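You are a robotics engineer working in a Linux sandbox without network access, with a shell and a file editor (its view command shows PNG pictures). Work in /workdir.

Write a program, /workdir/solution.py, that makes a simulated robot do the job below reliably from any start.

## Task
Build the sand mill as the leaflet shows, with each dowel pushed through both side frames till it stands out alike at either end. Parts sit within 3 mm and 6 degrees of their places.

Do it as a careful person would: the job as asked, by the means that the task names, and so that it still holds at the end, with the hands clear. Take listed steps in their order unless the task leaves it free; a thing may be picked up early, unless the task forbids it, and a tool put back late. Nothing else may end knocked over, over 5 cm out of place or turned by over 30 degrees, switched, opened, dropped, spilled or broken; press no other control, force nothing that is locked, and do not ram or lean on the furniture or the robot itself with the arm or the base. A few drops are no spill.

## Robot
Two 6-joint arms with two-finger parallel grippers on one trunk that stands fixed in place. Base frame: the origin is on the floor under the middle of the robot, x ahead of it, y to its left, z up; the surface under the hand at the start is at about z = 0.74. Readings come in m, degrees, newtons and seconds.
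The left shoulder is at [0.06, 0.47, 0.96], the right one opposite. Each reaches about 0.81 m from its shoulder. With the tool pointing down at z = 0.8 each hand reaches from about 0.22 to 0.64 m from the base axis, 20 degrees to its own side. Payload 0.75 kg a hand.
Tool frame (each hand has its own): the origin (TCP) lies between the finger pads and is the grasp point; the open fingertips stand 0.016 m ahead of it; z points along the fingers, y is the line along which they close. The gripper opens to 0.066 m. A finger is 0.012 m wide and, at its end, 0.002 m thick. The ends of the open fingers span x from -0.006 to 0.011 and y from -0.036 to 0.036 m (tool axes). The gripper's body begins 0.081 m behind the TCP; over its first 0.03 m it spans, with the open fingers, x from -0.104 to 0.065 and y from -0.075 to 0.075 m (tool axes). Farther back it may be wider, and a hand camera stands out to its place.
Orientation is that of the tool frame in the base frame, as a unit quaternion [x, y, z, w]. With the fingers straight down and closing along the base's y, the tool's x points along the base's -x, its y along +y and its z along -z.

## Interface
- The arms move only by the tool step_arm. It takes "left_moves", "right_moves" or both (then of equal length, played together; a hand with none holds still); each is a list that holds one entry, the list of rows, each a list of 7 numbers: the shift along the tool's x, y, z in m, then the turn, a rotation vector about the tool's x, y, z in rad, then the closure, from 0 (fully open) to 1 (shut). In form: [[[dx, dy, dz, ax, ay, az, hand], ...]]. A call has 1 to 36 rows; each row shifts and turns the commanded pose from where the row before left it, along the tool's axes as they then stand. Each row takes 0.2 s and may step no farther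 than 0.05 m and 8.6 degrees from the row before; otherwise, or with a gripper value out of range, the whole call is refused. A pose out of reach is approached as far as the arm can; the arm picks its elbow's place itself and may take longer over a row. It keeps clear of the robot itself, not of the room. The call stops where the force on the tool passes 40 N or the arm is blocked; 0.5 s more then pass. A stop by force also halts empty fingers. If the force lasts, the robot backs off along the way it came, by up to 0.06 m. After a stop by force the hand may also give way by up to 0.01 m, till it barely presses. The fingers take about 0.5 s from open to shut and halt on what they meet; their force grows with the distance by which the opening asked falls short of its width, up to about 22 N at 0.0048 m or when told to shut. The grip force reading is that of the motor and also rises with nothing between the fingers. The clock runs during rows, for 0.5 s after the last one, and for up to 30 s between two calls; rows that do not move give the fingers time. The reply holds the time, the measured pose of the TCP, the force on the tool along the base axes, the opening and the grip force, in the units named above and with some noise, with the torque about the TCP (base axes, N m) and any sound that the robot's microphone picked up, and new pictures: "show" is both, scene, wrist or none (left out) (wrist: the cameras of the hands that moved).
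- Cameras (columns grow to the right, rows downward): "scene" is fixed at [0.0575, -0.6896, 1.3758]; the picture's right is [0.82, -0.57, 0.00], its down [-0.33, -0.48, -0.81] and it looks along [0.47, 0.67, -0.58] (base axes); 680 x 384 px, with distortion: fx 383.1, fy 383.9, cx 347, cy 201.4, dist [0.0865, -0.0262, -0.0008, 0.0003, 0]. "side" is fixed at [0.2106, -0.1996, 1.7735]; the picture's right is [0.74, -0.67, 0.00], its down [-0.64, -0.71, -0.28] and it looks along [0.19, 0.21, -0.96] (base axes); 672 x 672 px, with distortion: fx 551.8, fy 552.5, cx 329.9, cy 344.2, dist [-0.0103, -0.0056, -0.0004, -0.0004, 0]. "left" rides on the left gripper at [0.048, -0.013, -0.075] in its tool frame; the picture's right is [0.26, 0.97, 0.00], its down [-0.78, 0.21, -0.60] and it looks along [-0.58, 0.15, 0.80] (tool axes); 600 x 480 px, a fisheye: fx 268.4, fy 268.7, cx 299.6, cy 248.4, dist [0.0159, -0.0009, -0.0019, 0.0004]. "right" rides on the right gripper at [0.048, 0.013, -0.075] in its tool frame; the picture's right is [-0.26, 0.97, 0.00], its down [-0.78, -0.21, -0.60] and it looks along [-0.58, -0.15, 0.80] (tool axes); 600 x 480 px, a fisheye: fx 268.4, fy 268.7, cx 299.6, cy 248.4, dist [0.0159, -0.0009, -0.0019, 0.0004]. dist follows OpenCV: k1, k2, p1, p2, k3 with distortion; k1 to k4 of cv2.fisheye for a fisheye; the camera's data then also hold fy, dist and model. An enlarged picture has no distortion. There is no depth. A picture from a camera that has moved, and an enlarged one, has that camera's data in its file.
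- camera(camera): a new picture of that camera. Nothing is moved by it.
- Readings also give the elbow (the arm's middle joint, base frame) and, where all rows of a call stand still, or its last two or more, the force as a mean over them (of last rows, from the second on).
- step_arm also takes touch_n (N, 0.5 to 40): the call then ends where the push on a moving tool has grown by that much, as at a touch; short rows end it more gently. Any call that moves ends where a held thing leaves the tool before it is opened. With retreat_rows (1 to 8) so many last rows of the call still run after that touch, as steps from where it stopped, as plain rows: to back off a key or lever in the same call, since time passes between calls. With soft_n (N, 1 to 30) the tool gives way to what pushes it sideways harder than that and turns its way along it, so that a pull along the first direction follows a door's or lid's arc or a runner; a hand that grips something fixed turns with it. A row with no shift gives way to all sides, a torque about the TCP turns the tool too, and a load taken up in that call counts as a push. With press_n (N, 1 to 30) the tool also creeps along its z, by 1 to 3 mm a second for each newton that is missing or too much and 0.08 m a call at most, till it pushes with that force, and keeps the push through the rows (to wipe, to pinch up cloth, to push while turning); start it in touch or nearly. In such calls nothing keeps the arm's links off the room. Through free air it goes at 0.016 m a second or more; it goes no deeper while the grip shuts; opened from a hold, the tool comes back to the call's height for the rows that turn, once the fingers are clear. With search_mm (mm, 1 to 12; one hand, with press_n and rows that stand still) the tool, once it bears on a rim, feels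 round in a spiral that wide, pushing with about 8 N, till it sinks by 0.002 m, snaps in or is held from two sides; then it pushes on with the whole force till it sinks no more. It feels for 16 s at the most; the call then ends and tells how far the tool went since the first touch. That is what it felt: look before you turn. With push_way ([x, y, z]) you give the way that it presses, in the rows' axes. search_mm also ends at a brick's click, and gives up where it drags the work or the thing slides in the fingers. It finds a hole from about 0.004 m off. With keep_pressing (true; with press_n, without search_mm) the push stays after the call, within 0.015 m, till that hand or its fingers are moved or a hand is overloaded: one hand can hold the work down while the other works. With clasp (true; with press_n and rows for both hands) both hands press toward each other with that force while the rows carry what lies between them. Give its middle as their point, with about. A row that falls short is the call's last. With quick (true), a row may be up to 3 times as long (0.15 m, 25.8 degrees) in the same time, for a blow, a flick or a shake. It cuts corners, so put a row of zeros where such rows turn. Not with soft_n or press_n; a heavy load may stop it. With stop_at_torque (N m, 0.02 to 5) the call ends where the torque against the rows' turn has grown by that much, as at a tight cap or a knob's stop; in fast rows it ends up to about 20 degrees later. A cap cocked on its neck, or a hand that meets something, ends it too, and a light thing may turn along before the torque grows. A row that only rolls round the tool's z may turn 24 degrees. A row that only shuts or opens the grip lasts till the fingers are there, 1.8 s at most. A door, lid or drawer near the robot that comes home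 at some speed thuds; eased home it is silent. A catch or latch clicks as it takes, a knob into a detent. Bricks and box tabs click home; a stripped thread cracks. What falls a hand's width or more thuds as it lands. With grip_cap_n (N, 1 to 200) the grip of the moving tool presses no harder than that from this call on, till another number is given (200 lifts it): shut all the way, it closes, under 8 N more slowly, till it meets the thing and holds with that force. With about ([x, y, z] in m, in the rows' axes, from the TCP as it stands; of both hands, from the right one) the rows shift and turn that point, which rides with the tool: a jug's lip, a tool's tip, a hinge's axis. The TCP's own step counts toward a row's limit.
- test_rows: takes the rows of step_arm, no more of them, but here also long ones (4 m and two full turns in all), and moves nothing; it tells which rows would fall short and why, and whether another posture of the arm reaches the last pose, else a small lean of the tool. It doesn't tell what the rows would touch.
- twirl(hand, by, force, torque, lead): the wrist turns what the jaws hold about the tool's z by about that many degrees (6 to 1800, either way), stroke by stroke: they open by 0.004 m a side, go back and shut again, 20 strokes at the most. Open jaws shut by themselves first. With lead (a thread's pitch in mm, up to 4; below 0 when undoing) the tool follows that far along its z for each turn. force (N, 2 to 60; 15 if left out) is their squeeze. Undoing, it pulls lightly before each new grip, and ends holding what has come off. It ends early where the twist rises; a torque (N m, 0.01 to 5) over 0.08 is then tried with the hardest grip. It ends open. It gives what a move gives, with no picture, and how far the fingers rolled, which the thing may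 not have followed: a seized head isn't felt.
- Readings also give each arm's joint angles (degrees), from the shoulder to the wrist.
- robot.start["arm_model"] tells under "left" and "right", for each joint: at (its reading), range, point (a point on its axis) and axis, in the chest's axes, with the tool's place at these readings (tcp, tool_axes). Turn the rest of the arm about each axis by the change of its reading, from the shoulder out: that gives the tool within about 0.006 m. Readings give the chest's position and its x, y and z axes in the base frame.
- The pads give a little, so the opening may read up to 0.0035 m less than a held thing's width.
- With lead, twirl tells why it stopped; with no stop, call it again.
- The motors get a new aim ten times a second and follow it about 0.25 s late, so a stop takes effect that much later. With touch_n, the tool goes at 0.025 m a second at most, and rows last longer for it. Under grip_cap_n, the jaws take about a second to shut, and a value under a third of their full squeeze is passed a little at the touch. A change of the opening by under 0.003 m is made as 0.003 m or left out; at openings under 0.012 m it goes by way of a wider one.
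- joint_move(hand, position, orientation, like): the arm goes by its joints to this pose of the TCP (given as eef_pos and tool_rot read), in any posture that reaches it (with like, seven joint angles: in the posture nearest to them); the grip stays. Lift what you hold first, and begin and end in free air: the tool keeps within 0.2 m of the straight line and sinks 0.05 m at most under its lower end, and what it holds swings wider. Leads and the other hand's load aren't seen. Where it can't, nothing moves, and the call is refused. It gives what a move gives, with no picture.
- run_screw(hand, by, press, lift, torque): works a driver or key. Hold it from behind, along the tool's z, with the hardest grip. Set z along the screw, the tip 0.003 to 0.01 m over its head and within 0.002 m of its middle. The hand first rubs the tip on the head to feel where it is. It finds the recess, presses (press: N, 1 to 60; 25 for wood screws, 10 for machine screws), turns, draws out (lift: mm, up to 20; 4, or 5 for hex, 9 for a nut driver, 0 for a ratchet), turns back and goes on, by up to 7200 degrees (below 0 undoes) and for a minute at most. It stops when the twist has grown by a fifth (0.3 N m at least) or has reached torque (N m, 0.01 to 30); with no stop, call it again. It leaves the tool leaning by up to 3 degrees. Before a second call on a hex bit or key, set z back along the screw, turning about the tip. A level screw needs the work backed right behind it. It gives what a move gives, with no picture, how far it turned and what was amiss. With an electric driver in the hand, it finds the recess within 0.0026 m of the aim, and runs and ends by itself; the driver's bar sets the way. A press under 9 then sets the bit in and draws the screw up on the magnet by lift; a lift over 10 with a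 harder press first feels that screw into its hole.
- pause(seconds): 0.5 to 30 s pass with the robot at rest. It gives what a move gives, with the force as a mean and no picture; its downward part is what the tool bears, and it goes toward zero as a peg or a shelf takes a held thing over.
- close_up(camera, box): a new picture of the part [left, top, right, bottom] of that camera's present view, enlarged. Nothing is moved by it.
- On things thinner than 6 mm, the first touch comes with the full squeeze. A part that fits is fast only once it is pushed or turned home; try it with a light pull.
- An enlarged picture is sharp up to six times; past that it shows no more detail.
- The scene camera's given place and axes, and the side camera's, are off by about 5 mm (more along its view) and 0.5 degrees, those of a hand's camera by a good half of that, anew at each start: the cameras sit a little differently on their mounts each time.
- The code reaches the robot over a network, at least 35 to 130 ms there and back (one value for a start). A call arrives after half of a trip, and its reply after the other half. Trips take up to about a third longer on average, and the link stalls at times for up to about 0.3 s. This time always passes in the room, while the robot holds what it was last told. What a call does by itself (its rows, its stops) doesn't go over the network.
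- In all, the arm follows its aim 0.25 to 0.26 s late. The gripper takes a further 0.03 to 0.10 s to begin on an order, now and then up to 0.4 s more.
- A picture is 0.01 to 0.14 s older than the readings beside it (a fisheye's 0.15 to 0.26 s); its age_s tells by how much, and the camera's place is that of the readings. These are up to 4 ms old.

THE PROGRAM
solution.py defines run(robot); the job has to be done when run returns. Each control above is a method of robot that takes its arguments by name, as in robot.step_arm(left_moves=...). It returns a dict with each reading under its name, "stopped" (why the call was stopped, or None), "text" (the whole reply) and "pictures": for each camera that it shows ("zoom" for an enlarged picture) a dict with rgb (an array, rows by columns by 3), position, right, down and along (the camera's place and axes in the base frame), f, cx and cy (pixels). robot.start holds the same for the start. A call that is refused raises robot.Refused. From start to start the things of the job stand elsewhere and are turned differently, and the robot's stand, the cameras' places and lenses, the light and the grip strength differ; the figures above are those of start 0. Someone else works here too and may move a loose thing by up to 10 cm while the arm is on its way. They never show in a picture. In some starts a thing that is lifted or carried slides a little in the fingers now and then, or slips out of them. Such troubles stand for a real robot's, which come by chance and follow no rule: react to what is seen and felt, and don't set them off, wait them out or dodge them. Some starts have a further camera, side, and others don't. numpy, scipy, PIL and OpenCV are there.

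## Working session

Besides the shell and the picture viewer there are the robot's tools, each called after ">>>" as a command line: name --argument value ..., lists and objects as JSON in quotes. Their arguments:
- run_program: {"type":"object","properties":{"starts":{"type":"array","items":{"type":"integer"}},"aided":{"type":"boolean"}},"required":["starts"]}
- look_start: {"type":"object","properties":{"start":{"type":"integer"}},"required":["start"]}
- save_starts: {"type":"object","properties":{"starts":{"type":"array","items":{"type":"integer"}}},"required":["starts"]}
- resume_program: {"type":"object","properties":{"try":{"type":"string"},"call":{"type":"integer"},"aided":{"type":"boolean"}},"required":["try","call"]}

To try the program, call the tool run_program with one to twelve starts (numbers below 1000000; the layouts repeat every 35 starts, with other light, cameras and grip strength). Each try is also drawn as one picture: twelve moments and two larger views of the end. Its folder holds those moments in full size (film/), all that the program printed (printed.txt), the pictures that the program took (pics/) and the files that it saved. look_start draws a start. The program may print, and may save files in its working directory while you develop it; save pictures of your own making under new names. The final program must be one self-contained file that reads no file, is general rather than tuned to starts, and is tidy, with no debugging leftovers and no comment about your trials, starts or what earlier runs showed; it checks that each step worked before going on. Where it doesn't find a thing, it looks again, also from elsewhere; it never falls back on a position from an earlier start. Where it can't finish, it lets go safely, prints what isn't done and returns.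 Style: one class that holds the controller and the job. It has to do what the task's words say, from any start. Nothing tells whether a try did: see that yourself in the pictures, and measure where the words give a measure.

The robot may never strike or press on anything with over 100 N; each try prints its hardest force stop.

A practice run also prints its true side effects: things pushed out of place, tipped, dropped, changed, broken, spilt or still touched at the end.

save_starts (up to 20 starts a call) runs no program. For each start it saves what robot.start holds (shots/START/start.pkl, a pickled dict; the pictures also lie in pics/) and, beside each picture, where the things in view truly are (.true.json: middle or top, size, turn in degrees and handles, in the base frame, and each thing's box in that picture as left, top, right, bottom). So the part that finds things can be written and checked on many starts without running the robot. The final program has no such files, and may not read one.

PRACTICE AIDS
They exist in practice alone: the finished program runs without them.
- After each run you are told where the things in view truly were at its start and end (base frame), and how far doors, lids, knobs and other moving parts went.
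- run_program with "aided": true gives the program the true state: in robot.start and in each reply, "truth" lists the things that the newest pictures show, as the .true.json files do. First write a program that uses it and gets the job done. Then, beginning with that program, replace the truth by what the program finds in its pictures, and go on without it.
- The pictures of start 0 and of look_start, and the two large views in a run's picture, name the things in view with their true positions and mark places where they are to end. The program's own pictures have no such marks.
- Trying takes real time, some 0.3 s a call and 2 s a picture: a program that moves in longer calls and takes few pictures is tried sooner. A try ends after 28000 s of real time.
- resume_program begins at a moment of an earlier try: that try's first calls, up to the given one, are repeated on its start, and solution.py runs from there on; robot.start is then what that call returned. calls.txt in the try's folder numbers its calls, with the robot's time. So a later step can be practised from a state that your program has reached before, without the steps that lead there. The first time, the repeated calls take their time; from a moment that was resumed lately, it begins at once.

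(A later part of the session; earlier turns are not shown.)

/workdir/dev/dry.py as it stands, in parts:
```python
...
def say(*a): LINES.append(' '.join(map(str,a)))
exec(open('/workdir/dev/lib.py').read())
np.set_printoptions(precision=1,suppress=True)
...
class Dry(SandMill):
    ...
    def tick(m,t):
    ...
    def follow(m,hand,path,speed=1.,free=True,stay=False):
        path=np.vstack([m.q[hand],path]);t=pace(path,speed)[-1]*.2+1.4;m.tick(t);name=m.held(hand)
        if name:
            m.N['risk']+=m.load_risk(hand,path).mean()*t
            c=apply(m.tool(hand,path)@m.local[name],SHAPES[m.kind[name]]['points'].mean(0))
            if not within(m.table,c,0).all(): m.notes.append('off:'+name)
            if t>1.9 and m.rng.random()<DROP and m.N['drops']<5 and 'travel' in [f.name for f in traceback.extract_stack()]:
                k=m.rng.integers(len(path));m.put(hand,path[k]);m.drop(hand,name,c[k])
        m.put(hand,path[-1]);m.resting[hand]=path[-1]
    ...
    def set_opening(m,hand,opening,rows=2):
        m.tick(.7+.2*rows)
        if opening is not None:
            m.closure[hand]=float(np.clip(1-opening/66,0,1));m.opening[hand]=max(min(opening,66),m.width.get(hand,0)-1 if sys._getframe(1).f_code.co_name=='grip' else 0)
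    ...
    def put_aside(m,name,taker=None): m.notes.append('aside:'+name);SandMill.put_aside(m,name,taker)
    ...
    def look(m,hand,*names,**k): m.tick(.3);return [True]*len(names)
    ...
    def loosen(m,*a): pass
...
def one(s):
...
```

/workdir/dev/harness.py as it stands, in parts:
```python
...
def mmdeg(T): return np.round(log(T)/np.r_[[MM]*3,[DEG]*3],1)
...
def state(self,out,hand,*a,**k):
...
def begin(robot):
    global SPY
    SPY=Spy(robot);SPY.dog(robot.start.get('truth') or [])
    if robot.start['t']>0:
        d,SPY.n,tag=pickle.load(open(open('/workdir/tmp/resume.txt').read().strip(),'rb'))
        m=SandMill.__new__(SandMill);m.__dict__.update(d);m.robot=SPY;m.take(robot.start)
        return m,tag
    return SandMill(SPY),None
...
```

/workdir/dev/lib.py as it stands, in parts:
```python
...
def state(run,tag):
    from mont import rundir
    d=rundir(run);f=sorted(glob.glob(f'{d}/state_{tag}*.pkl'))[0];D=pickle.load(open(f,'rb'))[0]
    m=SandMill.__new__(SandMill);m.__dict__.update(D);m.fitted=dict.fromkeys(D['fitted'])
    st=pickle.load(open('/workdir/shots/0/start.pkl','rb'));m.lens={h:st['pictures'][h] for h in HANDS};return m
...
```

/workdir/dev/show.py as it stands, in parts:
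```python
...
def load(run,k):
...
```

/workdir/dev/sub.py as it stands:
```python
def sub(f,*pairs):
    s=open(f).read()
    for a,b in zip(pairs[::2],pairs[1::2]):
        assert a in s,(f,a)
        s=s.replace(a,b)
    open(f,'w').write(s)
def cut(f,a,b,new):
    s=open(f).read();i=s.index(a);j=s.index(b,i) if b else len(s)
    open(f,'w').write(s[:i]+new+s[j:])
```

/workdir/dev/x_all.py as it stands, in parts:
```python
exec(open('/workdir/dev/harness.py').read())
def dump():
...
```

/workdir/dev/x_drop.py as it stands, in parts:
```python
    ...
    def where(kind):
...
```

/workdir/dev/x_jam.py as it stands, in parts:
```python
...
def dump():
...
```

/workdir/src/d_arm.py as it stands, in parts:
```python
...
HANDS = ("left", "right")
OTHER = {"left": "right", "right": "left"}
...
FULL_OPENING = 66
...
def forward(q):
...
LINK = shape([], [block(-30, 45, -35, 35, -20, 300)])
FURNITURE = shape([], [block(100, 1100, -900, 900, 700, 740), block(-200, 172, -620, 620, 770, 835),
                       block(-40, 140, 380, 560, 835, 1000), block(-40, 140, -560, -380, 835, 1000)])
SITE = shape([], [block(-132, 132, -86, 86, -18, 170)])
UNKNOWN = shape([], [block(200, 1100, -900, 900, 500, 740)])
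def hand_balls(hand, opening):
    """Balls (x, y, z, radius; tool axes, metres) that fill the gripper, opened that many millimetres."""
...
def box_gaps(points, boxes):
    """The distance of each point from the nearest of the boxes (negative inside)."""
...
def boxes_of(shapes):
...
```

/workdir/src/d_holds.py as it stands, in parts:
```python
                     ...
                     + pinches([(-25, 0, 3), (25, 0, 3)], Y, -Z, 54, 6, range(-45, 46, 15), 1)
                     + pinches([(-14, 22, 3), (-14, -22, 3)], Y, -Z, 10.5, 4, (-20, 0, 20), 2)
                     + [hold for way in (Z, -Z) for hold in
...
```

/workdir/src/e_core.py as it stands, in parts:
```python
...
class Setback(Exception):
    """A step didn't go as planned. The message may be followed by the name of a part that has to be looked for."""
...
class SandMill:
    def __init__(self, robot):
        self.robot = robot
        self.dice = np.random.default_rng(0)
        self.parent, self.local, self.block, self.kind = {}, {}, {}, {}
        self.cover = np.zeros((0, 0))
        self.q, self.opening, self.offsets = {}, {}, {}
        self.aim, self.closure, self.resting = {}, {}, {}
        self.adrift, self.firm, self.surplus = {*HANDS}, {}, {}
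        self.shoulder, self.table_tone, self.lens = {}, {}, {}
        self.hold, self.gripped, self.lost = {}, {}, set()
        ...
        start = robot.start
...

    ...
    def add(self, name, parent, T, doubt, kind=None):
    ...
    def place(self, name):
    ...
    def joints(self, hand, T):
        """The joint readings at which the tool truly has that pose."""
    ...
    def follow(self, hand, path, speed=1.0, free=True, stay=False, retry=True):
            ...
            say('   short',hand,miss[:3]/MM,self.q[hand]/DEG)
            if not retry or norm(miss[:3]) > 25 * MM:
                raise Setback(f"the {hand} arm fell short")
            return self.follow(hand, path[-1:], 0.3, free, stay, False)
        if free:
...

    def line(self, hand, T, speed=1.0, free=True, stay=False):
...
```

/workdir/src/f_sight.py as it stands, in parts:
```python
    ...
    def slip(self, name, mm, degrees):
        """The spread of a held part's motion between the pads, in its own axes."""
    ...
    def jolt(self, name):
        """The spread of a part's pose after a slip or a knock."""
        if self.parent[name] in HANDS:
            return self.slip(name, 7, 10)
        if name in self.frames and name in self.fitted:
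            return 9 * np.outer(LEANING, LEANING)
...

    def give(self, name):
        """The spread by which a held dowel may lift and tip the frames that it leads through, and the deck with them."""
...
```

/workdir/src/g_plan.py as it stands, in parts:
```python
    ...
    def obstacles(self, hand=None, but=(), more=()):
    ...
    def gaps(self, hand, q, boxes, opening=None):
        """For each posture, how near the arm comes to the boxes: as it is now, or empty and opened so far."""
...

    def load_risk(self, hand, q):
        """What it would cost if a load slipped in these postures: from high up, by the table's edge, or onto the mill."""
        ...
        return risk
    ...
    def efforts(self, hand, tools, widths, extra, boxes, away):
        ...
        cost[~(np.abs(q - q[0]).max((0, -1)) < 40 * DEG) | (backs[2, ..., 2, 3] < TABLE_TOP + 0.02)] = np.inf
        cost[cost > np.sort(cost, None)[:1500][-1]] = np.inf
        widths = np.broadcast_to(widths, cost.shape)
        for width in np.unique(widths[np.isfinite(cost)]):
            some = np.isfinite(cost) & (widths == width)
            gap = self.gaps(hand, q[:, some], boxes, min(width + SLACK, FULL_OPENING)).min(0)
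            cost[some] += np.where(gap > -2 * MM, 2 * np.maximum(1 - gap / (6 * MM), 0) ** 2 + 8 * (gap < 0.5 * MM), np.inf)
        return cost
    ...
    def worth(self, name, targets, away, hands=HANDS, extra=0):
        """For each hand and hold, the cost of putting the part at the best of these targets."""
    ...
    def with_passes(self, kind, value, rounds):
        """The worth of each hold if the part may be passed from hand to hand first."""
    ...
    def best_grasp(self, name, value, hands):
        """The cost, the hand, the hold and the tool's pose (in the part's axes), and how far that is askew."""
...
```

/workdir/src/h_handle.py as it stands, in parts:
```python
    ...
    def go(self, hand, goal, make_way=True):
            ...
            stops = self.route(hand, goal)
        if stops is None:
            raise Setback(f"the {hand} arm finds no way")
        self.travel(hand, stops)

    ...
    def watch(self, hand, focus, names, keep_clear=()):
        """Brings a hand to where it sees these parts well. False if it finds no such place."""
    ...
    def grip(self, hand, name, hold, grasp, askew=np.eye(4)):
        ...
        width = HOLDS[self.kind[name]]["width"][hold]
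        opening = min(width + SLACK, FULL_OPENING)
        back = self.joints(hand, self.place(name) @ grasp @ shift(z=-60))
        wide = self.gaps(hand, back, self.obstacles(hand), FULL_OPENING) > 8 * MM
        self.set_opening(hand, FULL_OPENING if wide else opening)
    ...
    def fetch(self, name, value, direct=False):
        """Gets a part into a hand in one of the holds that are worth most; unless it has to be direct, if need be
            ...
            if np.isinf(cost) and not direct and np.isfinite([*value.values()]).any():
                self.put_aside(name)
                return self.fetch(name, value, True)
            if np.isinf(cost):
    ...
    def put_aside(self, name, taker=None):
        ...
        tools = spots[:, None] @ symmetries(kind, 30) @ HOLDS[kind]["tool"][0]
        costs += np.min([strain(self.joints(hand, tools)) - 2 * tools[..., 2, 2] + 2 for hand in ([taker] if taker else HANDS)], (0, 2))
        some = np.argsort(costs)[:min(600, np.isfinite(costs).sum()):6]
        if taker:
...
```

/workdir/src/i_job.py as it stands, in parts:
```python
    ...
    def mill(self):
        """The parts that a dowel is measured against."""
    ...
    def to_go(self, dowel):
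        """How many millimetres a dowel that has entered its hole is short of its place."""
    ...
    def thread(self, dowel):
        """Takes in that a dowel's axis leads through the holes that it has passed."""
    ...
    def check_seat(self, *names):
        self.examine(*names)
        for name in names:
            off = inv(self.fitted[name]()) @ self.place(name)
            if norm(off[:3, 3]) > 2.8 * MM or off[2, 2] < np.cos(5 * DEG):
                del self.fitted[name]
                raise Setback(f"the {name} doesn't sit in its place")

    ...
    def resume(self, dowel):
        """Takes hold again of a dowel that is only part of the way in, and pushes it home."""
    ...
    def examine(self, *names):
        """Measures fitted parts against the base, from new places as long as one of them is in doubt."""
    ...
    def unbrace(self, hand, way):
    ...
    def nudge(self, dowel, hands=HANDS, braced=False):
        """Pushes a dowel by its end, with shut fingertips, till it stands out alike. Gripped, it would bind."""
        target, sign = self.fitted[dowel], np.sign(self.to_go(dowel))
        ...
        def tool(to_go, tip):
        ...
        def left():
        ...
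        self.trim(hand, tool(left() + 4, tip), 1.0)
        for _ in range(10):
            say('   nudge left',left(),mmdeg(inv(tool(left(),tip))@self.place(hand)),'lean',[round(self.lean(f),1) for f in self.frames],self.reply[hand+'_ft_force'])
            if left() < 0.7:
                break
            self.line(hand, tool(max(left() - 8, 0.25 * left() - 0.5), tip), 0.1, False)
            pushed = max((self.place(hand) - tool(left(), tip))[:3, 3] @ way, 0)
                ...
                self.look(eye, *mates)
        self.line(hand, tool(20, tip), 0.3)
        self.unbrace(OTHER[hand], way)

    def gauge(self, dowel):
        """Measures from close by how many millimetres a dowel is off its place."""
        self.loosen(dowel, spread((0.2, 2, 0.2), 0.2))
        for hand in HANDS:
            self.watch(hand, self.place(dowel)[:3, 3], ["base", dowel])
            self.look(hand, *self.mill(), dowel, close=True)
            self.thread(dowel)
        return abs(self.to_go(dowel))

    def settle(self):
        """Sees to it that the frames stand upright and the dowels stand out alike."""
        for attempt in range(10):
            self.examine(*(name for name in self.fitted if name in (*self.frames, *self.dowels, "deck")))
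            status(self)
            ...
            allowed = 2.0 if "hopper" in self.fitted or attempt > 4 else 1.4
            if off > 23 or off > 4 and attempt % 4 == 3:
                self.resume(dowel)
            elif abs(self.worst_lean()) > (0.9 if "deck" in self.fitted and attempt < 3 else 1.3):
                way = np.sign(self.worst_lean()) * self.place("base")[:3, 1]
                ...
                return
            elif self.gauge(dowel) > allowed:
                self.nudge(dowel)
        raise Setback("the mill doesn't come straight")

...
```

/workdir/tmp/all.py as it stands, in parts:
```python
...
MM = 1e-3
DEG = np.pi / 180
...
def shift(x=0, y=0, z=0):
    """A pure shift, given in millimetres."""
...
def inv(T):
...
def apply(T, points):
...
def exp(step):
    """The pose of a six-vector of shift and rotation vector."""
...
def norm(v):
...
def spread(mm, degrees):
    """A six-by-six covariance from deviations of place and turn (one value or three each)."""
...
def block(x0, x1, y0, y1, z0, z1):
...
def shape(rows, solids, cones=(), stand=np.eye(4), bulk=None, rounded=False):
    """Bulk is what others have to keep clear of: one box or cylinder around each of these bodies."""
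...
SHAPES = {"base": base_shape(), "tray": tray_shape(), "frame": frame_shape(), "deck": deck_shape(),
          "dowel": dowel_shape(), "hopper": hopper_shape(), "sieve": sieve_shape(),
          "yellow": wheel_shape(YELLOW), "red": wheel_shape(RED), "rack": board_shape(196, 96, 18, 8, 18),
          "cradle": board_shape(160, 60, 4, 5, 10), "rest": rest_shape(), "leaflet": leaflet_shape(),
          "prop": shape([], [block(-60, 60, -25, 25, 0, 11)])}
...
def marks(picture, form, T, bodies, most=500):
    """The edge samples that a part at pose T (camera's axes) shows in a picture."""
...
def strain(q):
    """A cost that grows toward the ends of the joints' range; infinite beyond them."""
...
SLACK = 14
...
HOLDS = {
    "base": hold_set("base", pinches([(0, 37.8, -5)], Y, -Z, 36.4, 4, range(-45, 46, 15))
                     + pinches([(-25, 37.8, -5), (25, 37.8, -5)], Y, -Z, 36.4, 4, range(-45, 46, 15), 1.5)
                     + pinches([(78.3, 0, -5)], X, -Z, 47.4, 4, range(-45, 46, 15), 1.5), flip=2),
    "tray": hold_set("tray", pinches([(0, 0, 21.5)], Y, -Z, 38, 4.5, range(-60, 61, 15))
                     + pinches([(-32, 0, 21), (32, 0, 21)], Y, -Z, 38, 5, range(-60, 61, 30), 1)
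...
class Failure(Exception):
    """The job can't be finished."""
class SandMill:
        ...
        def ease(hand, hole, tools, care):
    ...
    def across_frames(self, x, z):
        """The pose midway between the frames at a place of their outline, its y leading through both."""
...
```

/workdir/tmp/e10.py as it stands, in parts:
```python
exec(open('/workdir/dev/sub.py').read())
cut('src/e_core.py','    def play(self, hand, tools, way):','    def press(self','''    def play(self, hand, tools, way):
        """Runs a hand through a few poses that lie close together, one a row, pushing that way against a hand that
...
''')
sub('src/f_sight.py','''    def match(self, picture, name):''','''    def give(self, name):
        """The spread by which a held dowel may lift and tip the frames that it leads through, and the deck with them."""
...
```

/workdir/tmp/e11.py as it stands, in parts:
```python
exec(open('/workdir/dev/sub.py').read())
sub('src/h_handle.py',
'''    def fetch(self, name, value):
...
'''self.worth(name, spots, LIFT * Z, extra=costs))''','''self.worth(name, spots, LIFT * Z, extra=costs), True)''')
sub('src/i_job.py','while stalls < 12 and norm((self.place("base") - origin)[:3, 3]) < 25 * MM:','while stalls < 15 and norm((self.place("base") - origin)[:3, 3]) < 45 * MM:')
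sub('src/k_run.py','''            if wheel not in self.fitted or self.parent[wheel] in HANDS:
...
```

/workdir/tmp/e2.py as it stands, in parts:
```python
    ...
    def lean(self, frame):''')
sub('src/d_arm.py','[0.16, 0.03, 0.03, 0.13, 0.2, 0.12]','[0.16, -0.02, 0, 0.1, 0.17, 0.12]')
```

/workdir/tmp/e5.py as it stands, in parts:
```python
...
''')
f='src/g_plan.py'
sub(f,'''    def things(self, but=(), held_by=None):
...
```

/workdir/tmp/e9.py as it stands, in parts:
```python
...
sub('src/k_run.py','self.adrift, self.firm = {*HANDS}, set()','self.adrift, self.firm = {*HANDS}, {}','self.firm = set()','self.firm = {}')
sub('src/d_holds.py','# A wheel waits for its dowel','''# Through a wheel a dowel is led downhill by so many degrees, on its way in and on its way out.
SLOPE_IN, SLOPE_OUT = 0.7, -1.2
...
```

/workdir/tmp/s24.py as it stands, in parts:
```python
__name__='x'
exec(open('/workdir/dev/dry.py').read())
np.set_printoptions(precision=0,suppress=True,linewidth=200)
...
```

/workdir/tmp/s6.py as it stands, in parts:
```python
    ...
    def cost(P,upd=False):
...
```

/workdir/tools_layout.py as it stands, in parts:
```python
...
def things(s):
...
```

```bash
cd /workdir && export OMP_NUM_THREADS=1 OPENBLAS_NUM_THREADS=1 && cat > tmp/e12.py <<'EOF'
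exec(open('/workdir/dev/sub.py').read())
sub('src/d_arm.py','''FURNITURE = shape([], [block(100, 1100, -900, 900, 700, 740), block(-200, 172, -620, 620, 770, 835),
                       block(-40, 140, 380, 560, 835, 1000), block(-40, 140, -560, -380, 835, 1000)])
''','''TRUNK = [block(-200, 172, -620, 620, 770, 835), block(-40, 140, 380, 560, 835, 1000), block(-40, 140, -560, -380, 835, 1000)]
BODY, FURNITURE = shape([], TRUNK), shape([], [block(100, 1100, -900, 900, 700, 740), *TRUNK])
''')
sub('src/g_plan.py','''    def load_risk(self, hand, q):''','''    def leeway(self, hand, q, opening):
        """For each posture, how much nearer to its body the robot would let the hand come. It goes by its own readings."""
        balls = hand_balls(hand, opening)
        points = apply(forward(q), balls[:, :3]) + self.shoulder[hand]
        return (box_gaps(points, boxes_of([(BODY, np.eye(4))])) - balls[:, 3]).min(-1) - 9 * MM

    def load_risk(self, hand, q):''',
'''        cost[cost > np.sort(cost, None)[:1500][-1]] = np.inf
''','''        for posture in self.shunned[hand]:
            cost += 5 * np.exp(-np.nan_to_num(np.abs(q - posture)[..., :5].max(-1).min(0) / (15 * DEG)) ** 2)
        cost[cost > np.sort(cost, None)[:1500][-1]] = np.inf
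''',
'''            gap = self.gaps(hand, q[:, some], boxes, min(width + SLACK, FULL_OPENING)).min(0)
''','''            opening = min(width + SLACK, FULL_OPENING)
            gap = np.minimum(self.gaps(hand, q[:, some], boxes, opening).min(0), self.leeway(hand, q[:2, some], opening).min(0))
''')
sub('src/e_core.py','''            if not retry or norm(miss[:3]) > 25 * MM:
''','''            if not retry or norm(miss[:3]) > 25 * MM:
                self.shunned[hand].append(path[-1])
''','''        self.adrift, self.firm, self.surplus = {*HANDS}, {}, {}
''','''        self.adrift, self.firm, self.surplus, self.shunned = {*HANDS}, {}, {}, {hand: [] for hand in HANDS}
''')
sub('src/h_handle.py','''        if stops is None:
            raise Setback(f"the {hand} arm finds no way")''','''        if stops is None:
            self.shunned[hand].append(goal)
            raise Setback(f"the {hand} arm finds no way")''',
'''                self.put_aside(name)
                return self.fetch(name, value, True)''','''                self.put_aside(name, min(HANDS, key=lambda h: value[h].min()))
                return self.fetch(name, value, True)''')
sub('src/f_sight.py','''        if self.parent[name] in HANDS:
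            return self.slip(name, 7, 10)
''','''        if self.parent[name] in HANDS:
            return spread((0.4, 5, 0.4), 0.5) if name in self.fitted and name in self.dowels else self.slip(name, 7, 10)
''')
sub('src/i_job.py','''        self.examine(*names)
        for name in names:
            off = inv(self.fitted[name]()) @ self.place(name)
            if norm(off[:3, 3]) > 2.8 * MM or off[2, 2] < np.cos(5 * DEG):
                del self.fitted[name]
''','''        """Makes sure that these parts sit in their places; one that doesn't seem to is measured again from close by."""
        def amiss():
            off = inv(self.fitted[name]()) @ self.place(name)
            return norm(off[:3, 3]) > 2.8 * MM or off[2, 2] < np.cos(5 * DEG)

        self.examine(*names)
        for name in names:
            if amiss():
                self.loosen(name, self.jolt(name))
                self.inspect(name)
            if amiss():
                del self.fitted[name]
''',
'''    def gauge(self, dowel):
        """Measures from close by how many millimetres a dowel is off its place."""
        self.loosen(dowel, spread((0.2, 2, 0.2), 0.2))
        for hand in HANDS:
            self.watch(hand, self.place(dowel)[:3, 3], ["base", dowel])
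            self.look(hand, *self.mill(), dowel, close=True)
            self.thread(dowel)
        return abs(self.to_go(dowel))
''','''    def inspect(self, name):
        """Measures a fitted part from close by, with each camera."""
        for hand in HANDS:
            self.watch(hand, apply(self.place(name), SHAPES[self.kind[name]]["points"].mean(0)), ["base", name])
            self.look(hand, *dict.fromkeys([*self.mill(), name]), close=True)
            if name in self.dowels:
                self.thread(name)

    def gauge(self, dowel):
        """Measures anew how many millimetres a dowel is off its place."""
        self.loosen(dowel, spread((0.2, 2, 0.2), 0.2))
        self.inspect(dowel)
        return abs(self.to_go(dowel))
''',
'''        """Pushes a dowel by its end, with shut fingertips, till it stands out alike. Gripped, it would bind."""''',
'''        """Pushes a dowel by its end, with shut fingertips, till it stands out alike; False if it doesn't give."""''',
'''        for _ in range(10):
            say('   nudge left\'''','''        marks = []
        for _ in range(10):
            marks.append(left())
            say('   nudge left\'''',
'''            if left() < 0.7:
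                break
''','''            if left() < 0.7 or len(marks) > 4 and marks[-5] - left() < 1:
                break
''',
'''        self.line(hand, tool(20, tip), 0.3)
        self.unbrace(OTHER[hand], way)
''','''        self.line(hand, tool(20, tip), 0.3)
        self.unbrace(OTHER[hand], way)
        return left() < 1.5
''',
'''        for attempt in range(10):
            self.examine(''','''        stuck = set()
        for attempt in range(10):
            self.examine(''',
'''            if off > 23 or off > 4 and attempt % 4 == 3:
                self.resume(dowel)
''','''            if off > 23 or off > 4 and attempt % 4 == 3 or off > 2 and dowel in stuck:
                stuck.discard(dowel)
                self.resume(dowel)
''',
'''            elif self.gauge(dowel) > allowed:
                self.nudge(dowel)
''','''            elif self.gauge(dowel) > allowed and not self.nudge(dowel):
                stuck.add(dowel)
''')
sub('src/i_job.py','marks = []','lefts = []','marks.append(left())','lefts.append(left())','len(marks) > 4 and marks[-5]','len(lefts) > 4 and lefts[-5]')
sub('dev/dry.py',"        path=np.vstack([m.q[hand],path]);t=","        m.firm.pop(hand,None);path=np.vstack([m.q[hand],path]);t=","        m.tick(.7+.2*rows)\n","        m.tick(.7+.2*rows);m.firm.pop(hand,None)\n")
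sub('dev/lib.py',"m.__dict__.update(D);","m.shunned={h:[] for h in HANDS};m.__dict__.update(D);")
sub('dev/harness.py',"m=SandMill.__new__(SandMill);","m=SandMill.__new__(SandMill);m.shunned={h:[] for h in HANDS};")
EOF
python3 tmp/e12.py && python3 dev/build.py dev/x_all.py; cat > tmp/s25.py <<'EOF'
def say(*a): pass
exec(open('/workdir/dev/lib.py').read())
np.set_printoptions(precision=1,suppress=True,linewidth=200)
m=state('067:96','1402_seat')
T=m.place('deck')@shift(-14,0,-6)
v=m.worth('hopper',T[None],32*MM*Z);a=m.with_passes('hopper',v,2)
c,h,j,g,_=m.best_grasp('hopper',a,HANDS);tool=m.place('hopper')@g;q=m.joints(h,tool)
print(c,h,j,tool[:3,2]*10,tool[:3,1]*10,q/DEG,m.leeway(h,q,66)/MM,m.gaps(h,q,m.obstacles(),66)/MM)
EOF
python3 tmp/s25.py; time python3 dev/dry.py 65 41 45 46 | cut -c1-250
```

```text
2896 lines
0.040541173280970975 left 2 [-2.6 -0.4 -9.7] [-1.7  9.8  0. ] [-58.3  27.1 111.5 -15.   50.  -58.5] 12.033328523355369 6.006690317696455
65 False l [385 120   0] t937 laden559 risk657 cpu65 BASE aside:yellow >do95 e77/91 aside:red >do86 e85/101 aside:deck !!deck is out of reach@7 aside:deck aside:deck aside:deck aside:deck aside:deck aside:deck aside:deck
41 ok r [355 -30   0] t947 laden707 risk858 cpu43 aside:yellow BASE >do180 e61/115 >do134 e70/124 >do187 e78/101 >do181 e40/130
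45 ok r [ 340 -120  -15] t987 laden737 risk811 cpu60 aside:tray aside:red BASE tray#44 frame 2#8 frame 1#8 >do134 e90/86 >do80 e93/95 >do114 >do172 e36/135 >do86 e83/105
46 ok l [ 340  150 -150] t1001 laden764 risk847 cpu43 aside:hopper BASE aside:yellow >do99 e102/81 >do71 e97/79 >do85 >do165 e93/82 >do138 e38/152
real	1m50.264s
user	3m30.094s
sys	0m1.666s
```

```bash
cd /workdir && export OMP_NUM_THREADS=1 OPENBLAS_NUM_THREADS=1 && grep -n -A14 "^RESTING" src/c_vision2.py | cut -c1-190; grep -n -A7 '"deck": ' src/b_shapes.py | cut -c1-200 | head -20; cat > tmp/s26.py <<'EOF'
__name__='x'
exec(open('/workdir/dev/dry.py').read())
_seat=Dry.seat
def seat(m,name,*a):
    if name=='deck':
        pickle.dump({k:v for k,v in m.__dict__.items() if k not in('robot','fitted')}|{'fitted':dict.fromkeys(m.fitted)},open(f'/workdir/tmp/deck_{S}.pkl','wb'));raise Failure('x')
    _seat(m,name,*a)
Dry.seat=seat
for S in map(int,sys.argv[1:]): one(S)
EOF
python3 tmp/s26.py 65; cat > tmp/s27.py <<'EOF'
__name__='x'
exec(open('/workdir/dev/dry.py').read())
np.set_printoptions(precision=1,suppress=True,linewidth=200)
m=Dry.__new__(Dry);m.__dict__.update(pickle.load(open('tmp/deck_65.pkl','rb')))
print(mmdeg(m.place('deck')),mmdeg(m.place('base')))
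v=m.worth('deck',m.across_frames(0,140)[None],47*MM*Z);a=m.with_passes('deck',v,2)
H=HOLDS['deck'];n=len(H['cost'])
for h in HANDS:
    print(h,'value',np.flatnonzero(np.isfinite(v[h])),'ahead',np.flatnonzero(np.isfinite(a[h])))
    print(' now',[(j,round(c)) for j in range(n) for c in [m.best_grasp('deck',{h:np.where(np.arange(n)==j,0,np.inf)},[h])[0]] if np.isfinite(c)])
print(H['width'],H['cost'])
EOF
python3 tmp/s27.py
```

```text
12:RESTING = {
13-    "base": lying([TEAL], (18, 0, 90)), "prop": lying([BLUE], (0, 0, 90)), "rack": lying(WOODS, (0, 0, 90)),
14-    "hopper": lying([ORANGE], (0, 0, 0), (44, 180, 0), (17, 70, 180)),
15-    "sieve": lying([GREEN], (0, 0, 0), (21, 180, 0), (27, 90, 180)),
16-    "yellow": lying([YELLOW], (28, 0, 90), (20, 90, 0)), "red": lying([RED], (28, 0, 90), (20, 90, 0)),
17-    "rest": lying(WOODS, (0, 0, 90)), "cradle": lying(WOODS, (0, 0, 90)),
18-    "leaflet": lying(list(range(1, len(COLOURS))), (10, 0, 30)),
19-    "tray": lying([WHITE], (0, 0, 90), (27, 180, 90), (19, 90, 180)),
20-    "deck": lying([BLUE], (12, 0, 180), (0, 0, 180)) + lying(WOODS, (6, 180, 180)),
21-    "frame": lying(WOODS, (18, 0, 180), (3, 90, 180), (3, -90, 180)),
22-    "dowel": lying(WOODS, (15, 0, 90), (5, 0, 90))}
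23-# Holders are known by what they hold: its kind and the poses that it may have there.
24-LOADS = {"rack": [("frame", shift(0, y, 18) @ about(2, [0, 180])) for y in (-27, 27)],
25-         "rest": [("dowel", shift([x], 0, 15)) for x in (-66, -22, 22, 66)],
26-         "prop": [("deck", shift([0], 0, 12) @ about(2, [0, 180]))]}
218:SHAPES = {"base": base_shape(), "tray": tray_shape(), "frame": frame_shape(), "deck": deck_shape(),
219-          "dowel": dowel_shape(), "hopper": hopper_shape(), "sieve": sieve_shape(),
220-          "yellow": wheel_shape(YELLOW), "red": wheel_shape(RED), "rack": board_shape(196, 96, 18, 8, 18),
221-          "cradle": board_shape(160, 60, 4, 5, 10), "rest": rest_shape(), "leaflet": leaflet_shape(),
222-          "prop": shape([], [block(-60, 60, -25, 25, 0, 11)])}
[ 688. -145.  752.    0.    0.  -82.] [385. 120. 758.   0.   0.  -0.]
left value [ 0  1  2  3  4  5  6  7  8  9 14 15 16 17 18 19 20 21 22 23 24 25 29 30 31 32 33 34 35 36 37 42 43 44 45 46 47 48 49 50 51 52 53 60 61 62 63 64 65] ahead [ 0  1  2  3  4  5  6  7  8  9 14 15 16 17 18 19 20 21 22 23 24 25 27 28 29 30 31 32 33 34 35 36 37 38 39 40 41 42 43 44 45 46 47 48 49 50 51 52 53 54 55 58 59 60 61 62 63 64 65]
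 now []
right value [] ahead [14 15 34 36 38 39 40 41 54 55 58 59 64]
 now [(50, 109), (51, 109), (52, 76), (53, 76)]
[54.  54.  54.  54.  54.  54.  54.  54.  54.  54.  54.  54.  54.  54.  54.  54.  54.  54.  54.  54.  54.  54.  54.  54.  54.  54.  54.  54.  54.  54.  54.  54.  54.  54.  54.  54.  54.  54.  54.
 54.  54.  54.  10.5 10.5 10.5 10.5 10.5 10.5 10.5 10.5 10.5 10.5 10.5 10.5 54.  54.  54.  54.  54.  54.  54.  54.  54.  54.  54.  54. ] [0. 0. 0. 0. 0. 0. 0. 0. 0. 0. 0. 0. 0. 0. 1. 1. 1. 1. 1. 1. 1. 1. 1. 1. 1. 1. 1. 1. 1. 1. 1. 1. 1. 1. 1. 1. 1. 1. 1. 1. 1. 1. 2. 2. 2. 2. 2. 2. 2. 2. 2. 2. 2. 2. 4. 4. 4. 4. 4. 4. 4. 4. 4. 4. 4. 4.]
```

```bash
cd /workdir && grep -n -A16 "^def deck_shape" src/b_shapes.py | cut -c1-200; python3 - <<'EOF'
import sys
sys.path[:0]=['/workdir']
from tools_layout import things
import numpy as np
for s in range(35):
    for t in things(s):
        if t['name']=='top deck' :
            c=t['centre'];d=np.hypot(c[0]-.06,c[1]+.47)
            if d>.6: print(s,c,t['yaw'],round(d,3),end=' | ')
print()
import collections
D=collections.defaultdict(list)
for s in range(35):
    for t in things(s):
        c=t['centre'];D[t['name']].append((round(min(np.hypot(c[0]-.06,c[1]+.47),np.hypot(c[0]-.06,c[1]-.47)),3),s,round(c[0],3)))
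for k,v in D.items(): print(k,sorted(v)[-3:],'nearest x',sorted((x,s) for _,s,x in v)[:3])
EOF
```

```text
139:def deck_shape():
140-    pad = outline(54, 94, -36, 36, 5)
141-    half = [(54, -27)] + pad[12:16] + pad[:12] + [(54, 27), (-54, 27)]
142-    rows = []
143-    for s in (1, -1):
144-        path = [(s * x, s * y) for x, y in half]
145-        rows += cut_edges(path, [(6, 1)], 6, BLUE, BROWN, gap=4) + cut_edges(path, [(0, -1)], 6, WOOD, BROWN, gap=8)
146-        for y in (-25, 25):
147-            rows += cut_edges(window(74 * s - 12.2, 74 * s + 12.2, y - 3.2, y + 3.2), [(6, 1)], 6, BLUE, BROWN, 7)
148-    rows.append(round_edge((-14, 0, 6), 17.2, ((0, 1), 9, BLUE), ((-1, 0), 6, BROWN), 32))
149-    pieces = [(-55, 55, 17, 27), (-55, 55, -27, -17), (-55, -29, -17, 17), (1, 55, -17, 17), (55, 93, -35, 35), (-93, -55, -35, 35)]
150-    return shape(rows, [block(*piece, 0, 6) for piece in pieces])
151-
152-
153-def turned_shape(profile, rims, material, solids, stand=np.eye(4), rows=(), bulk=None):
154-    """A part turned about z. The profile (radius, height) runs up its outside and down its inside."""
155-    materials = np.broadcast_to(material, len(profile) - 1)
1 [0.605, -0.207, 0.755] -86.0 0.605 | 5 [0.624, -0.098, 0.755] -98.0 0.676 | 9 [0.656, -0.248, 0.755] -97.0 0.636 | 13 [0.658, -0.143, 0.755] -118.0 0.682 | 14 [0.618, -0.237, 0.755] -104.0 0.605 | 17 [0.676, -0.16, 0.755] -67.0 0.69 | 29 [0.612, -0.182, 0.755] -100.0 0.623 | 30 [0.688, -0.145, 0.755] -82.0 0.707 | 34 [0.544, -0.064, 0.755] -86.0 0.632 | 
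mill base [(np.float64(0.67), 18, 0.546), (np.float64(0.68), 4, 0.623), (np.float64(0.685), 9, 0.587)] nearest x [(0.307, 15), (0.363, 3), (0.367, 2)]
catch tray [(np.float64(0.66), 20, 0.608), (np.float64(0.668), 23, 0.621), (np.float64(0.688), 8, 0.62)] nearest x [(0.254, 25), (0.263, 31), (0.264, 7)]
side frame [(np.float64(0.605), 5, 0.663), (np.float64(0.612), 24, 0.66), (np.float64(0.627), 10, 0.534)] nearest x [(0.372, 27), (0.374, 26), (0.403, 9)]
paddle wheel [(np.float64(0.699), 29, 0.586), (np.float64(0.706), 31, 0.602), (np.float64(0.716), 14, 0.655)] nearest x [(0.256, 34), (0.263, 25), (0.265, 20)]
dowel [(np.float64(0.519), 34, 0.302), (np.float64(0.521), 5, 0.368), (np.float64(0.557), 5, 0.369)] nearest x [(0.231, 26), (0.234, 2), (0.237, 2)]
top deck [(np.float64(0.682), 13, 0.658), (np.float64(0.69), 17, 0.676), (np.float64(0.707), 30, 0.688)] nearest x [(0.449, 26), (0.498, 10), (0.499, 31)]
sand hopper [(np.float64(0.615), 24, 0.567), (np.float64(0.68), 17, 0.718), (np.float64(0.72), 8, 0.748)] nearest x [(0.209, 26), (0.242, 12), (0.248, 2)]
sand sieve [(np.float64(0.647), 0, 0.67), (np.float64(0.656), 21, 0.578), (np.float64(0.67), 32, 0.704)] nearest x [(0.233, 19), (0.234, 2), (0.244, 20)]
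frame rack [(np.float64(0.569), 3, 0.589), (np.float64(0.581), 5, 0.638), (np.float64(0.586), 24, 0.633)] nearest x [(0.401, 26), (0.43, 9), (0.453, 16)]
dowel rest [(np.float64(0.461), 29, 0.34), (np.float64(0.467), 13, 0.362), (np.float64(0.504), 5, 0.368)] nearest x [(0.238, 2), (0.24, 26), (0.266, 22)]
wheel cradle [(np.float64(0.515), 13, 0.476), (np.float64(0.531), 29, 0.451), (np.float64(0.577), 5, 0.511)] nearest x [(0.343, 2), (0.355, 26), (0.395, 7)]
deck rest [(np.float64(0.596), 31, 0.499), (np.float64(0.605), 1, 0.605), (np.float64(0.605), 14, 0.618)] nearest x [(0.498, 10), (0.499, 31), (0.5, 2)]
```

```bash
cd /workdir && export OMP_NUM_THREADS=1 OPENBLAS_NUM_THREADS=1 && cat > tmp/e13.py <<'EOF'
exec(open('/workdir/dev/sub.py').read())
sub('src/d_holds.py','10.5, 4, (-20, 0, 20), 2)','10.5, 4, range(-45, 46, 15), 2)')
sub('src/h_handle.py','''        costs += np.min([strain(self.joints(hand, tools)) - 2 * tools[..., 2, 2] + 2 for hand in ([taker] if taker else HANDS)], (0, 2))
''','''        ease = {hand: (strain(self.joints(hand, tools)) + 2 * tools[..., 2, 2] + 2).min(1) for hand in HANDS}
        nearer = min(HANDS, key=lambda hand: norm(self.place(name)[:3, 3] - self.shoulder[hand]))
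        costs += (ease[taker] if taker else np.minimum(*ease.values())) + 0.5 * ease[nearer].clip(max=4)
''')
EOF
cp -r src tmp/src_pre13; python3 tmp/e13.py; python3 tmp/s27.py | cut -c1-400 | head -5
```

```text
[ 688. -145.  752.    0.    0.  -82.] [385. 120. 758.   0.   0.  -0.]
left value [ 0  1  2  3  4  5  6  7  8  9 14 15 16 17 18 19 20 21 22 23 24 25 29 30 31 32 33 34 35 36 37 42 43 44 45 46 47 48 49 50 51 52 53 54 55 56 64 65 66 67 68 69] ahead [ 0  1  2  3  4  5  6  7  8  9 14 15 16 17 18 19 20 21 22 23 24 25 27 28 29 30 31 32 33 34 35 36 37 38 39 40 41 42 43 44 45 46 47 48 49 50 51 52 53 54 55 56 58 59 62 63 64 65 66 67 68 69]
 now []
right value [] ahead [14 15 34 36 38 39 40 41 58 59 62 63 68]
 now [(53, 109), (54, 109), (55, 76), (56, 76), (57, 76)]
```

```bash
cd /workdir && wc -l src/*.py && cat tmp/e13.py && cat tmp/s27.py
```

```text
    94 src/a_head.py
   222 src/b_shapes.py
   280 src/c_vision.py
   147 src/c_vision2.py
   186 src/d_arm.py
   100 src/d_holds.py
   266 src/e_core.py
   130 src/f_sight.py
   188 src/f_sight2.py
   182 src/g_plan.py
   233 src/h_handle.py
   100 src/h_site.py
   594 src/i_job.py
   156 src/k_run.py
  2878 total
exec(open('/workdir/dev/sub.py').read())
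sub('src/d_holds.py','10.5, 4, (-20, 0, 20), 2)','10.5, 4, range(-45, 46, 15), 2)')
sub('src/h_handle.py','''        costs += np.min([strain(self.joints(hand, tools)) - 2 * tools[..., 2, 2] + 2 for hand in ([taker] if taker else HANDS)], (0, 2))
''','''        ease = {hand: (strain(self.joints(hand, tools)) + 2 * tools[..., 2, 2] + 2).min(1) for hand in HANDS}
        nearer = min(HANDS, key=lambda hand: norm(self.place(name)[:3, 3] - self.shoulder[hand]))
        costs += (ease[taker] if taker else np.minimum(*ease.values())) + 0.5 * ease[nearer].clip(max=4)
''')
__name__='x'
exec(open('/workdir/dev/dry.py').read())
np.set_printoptions(precision=1,suppress=True,linewidth=200)
m=Dry.__new__(Dry);m.__dict__.update(pickle.load(open('tmp/deck_65.pkl','rb')))
print(mmdeg(m.place('deck')),mmdeg(m.place('base')))
v=m.worth('deck',m.across_frames(0,140)[None],47*MM*Z);a=m.with_passes('deck',v,2)
H=HOLDS['deck'];n=len(H['cost'])
for h in HANDS:
    print(h,'value',np.flatnonzero(np.isfinite(v[h])),'ahead',np.flatnonzero(np.isfinite(a[h])))
    print(' now',[(j,round(c)) for j in range(n) for c in [m.best_grasp('deck',{h:np.where(np.arange(n)==j,0,np.inf)},[h])[0]] if np.isfinite(c)])
print(H['width'],H['cost'])
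```

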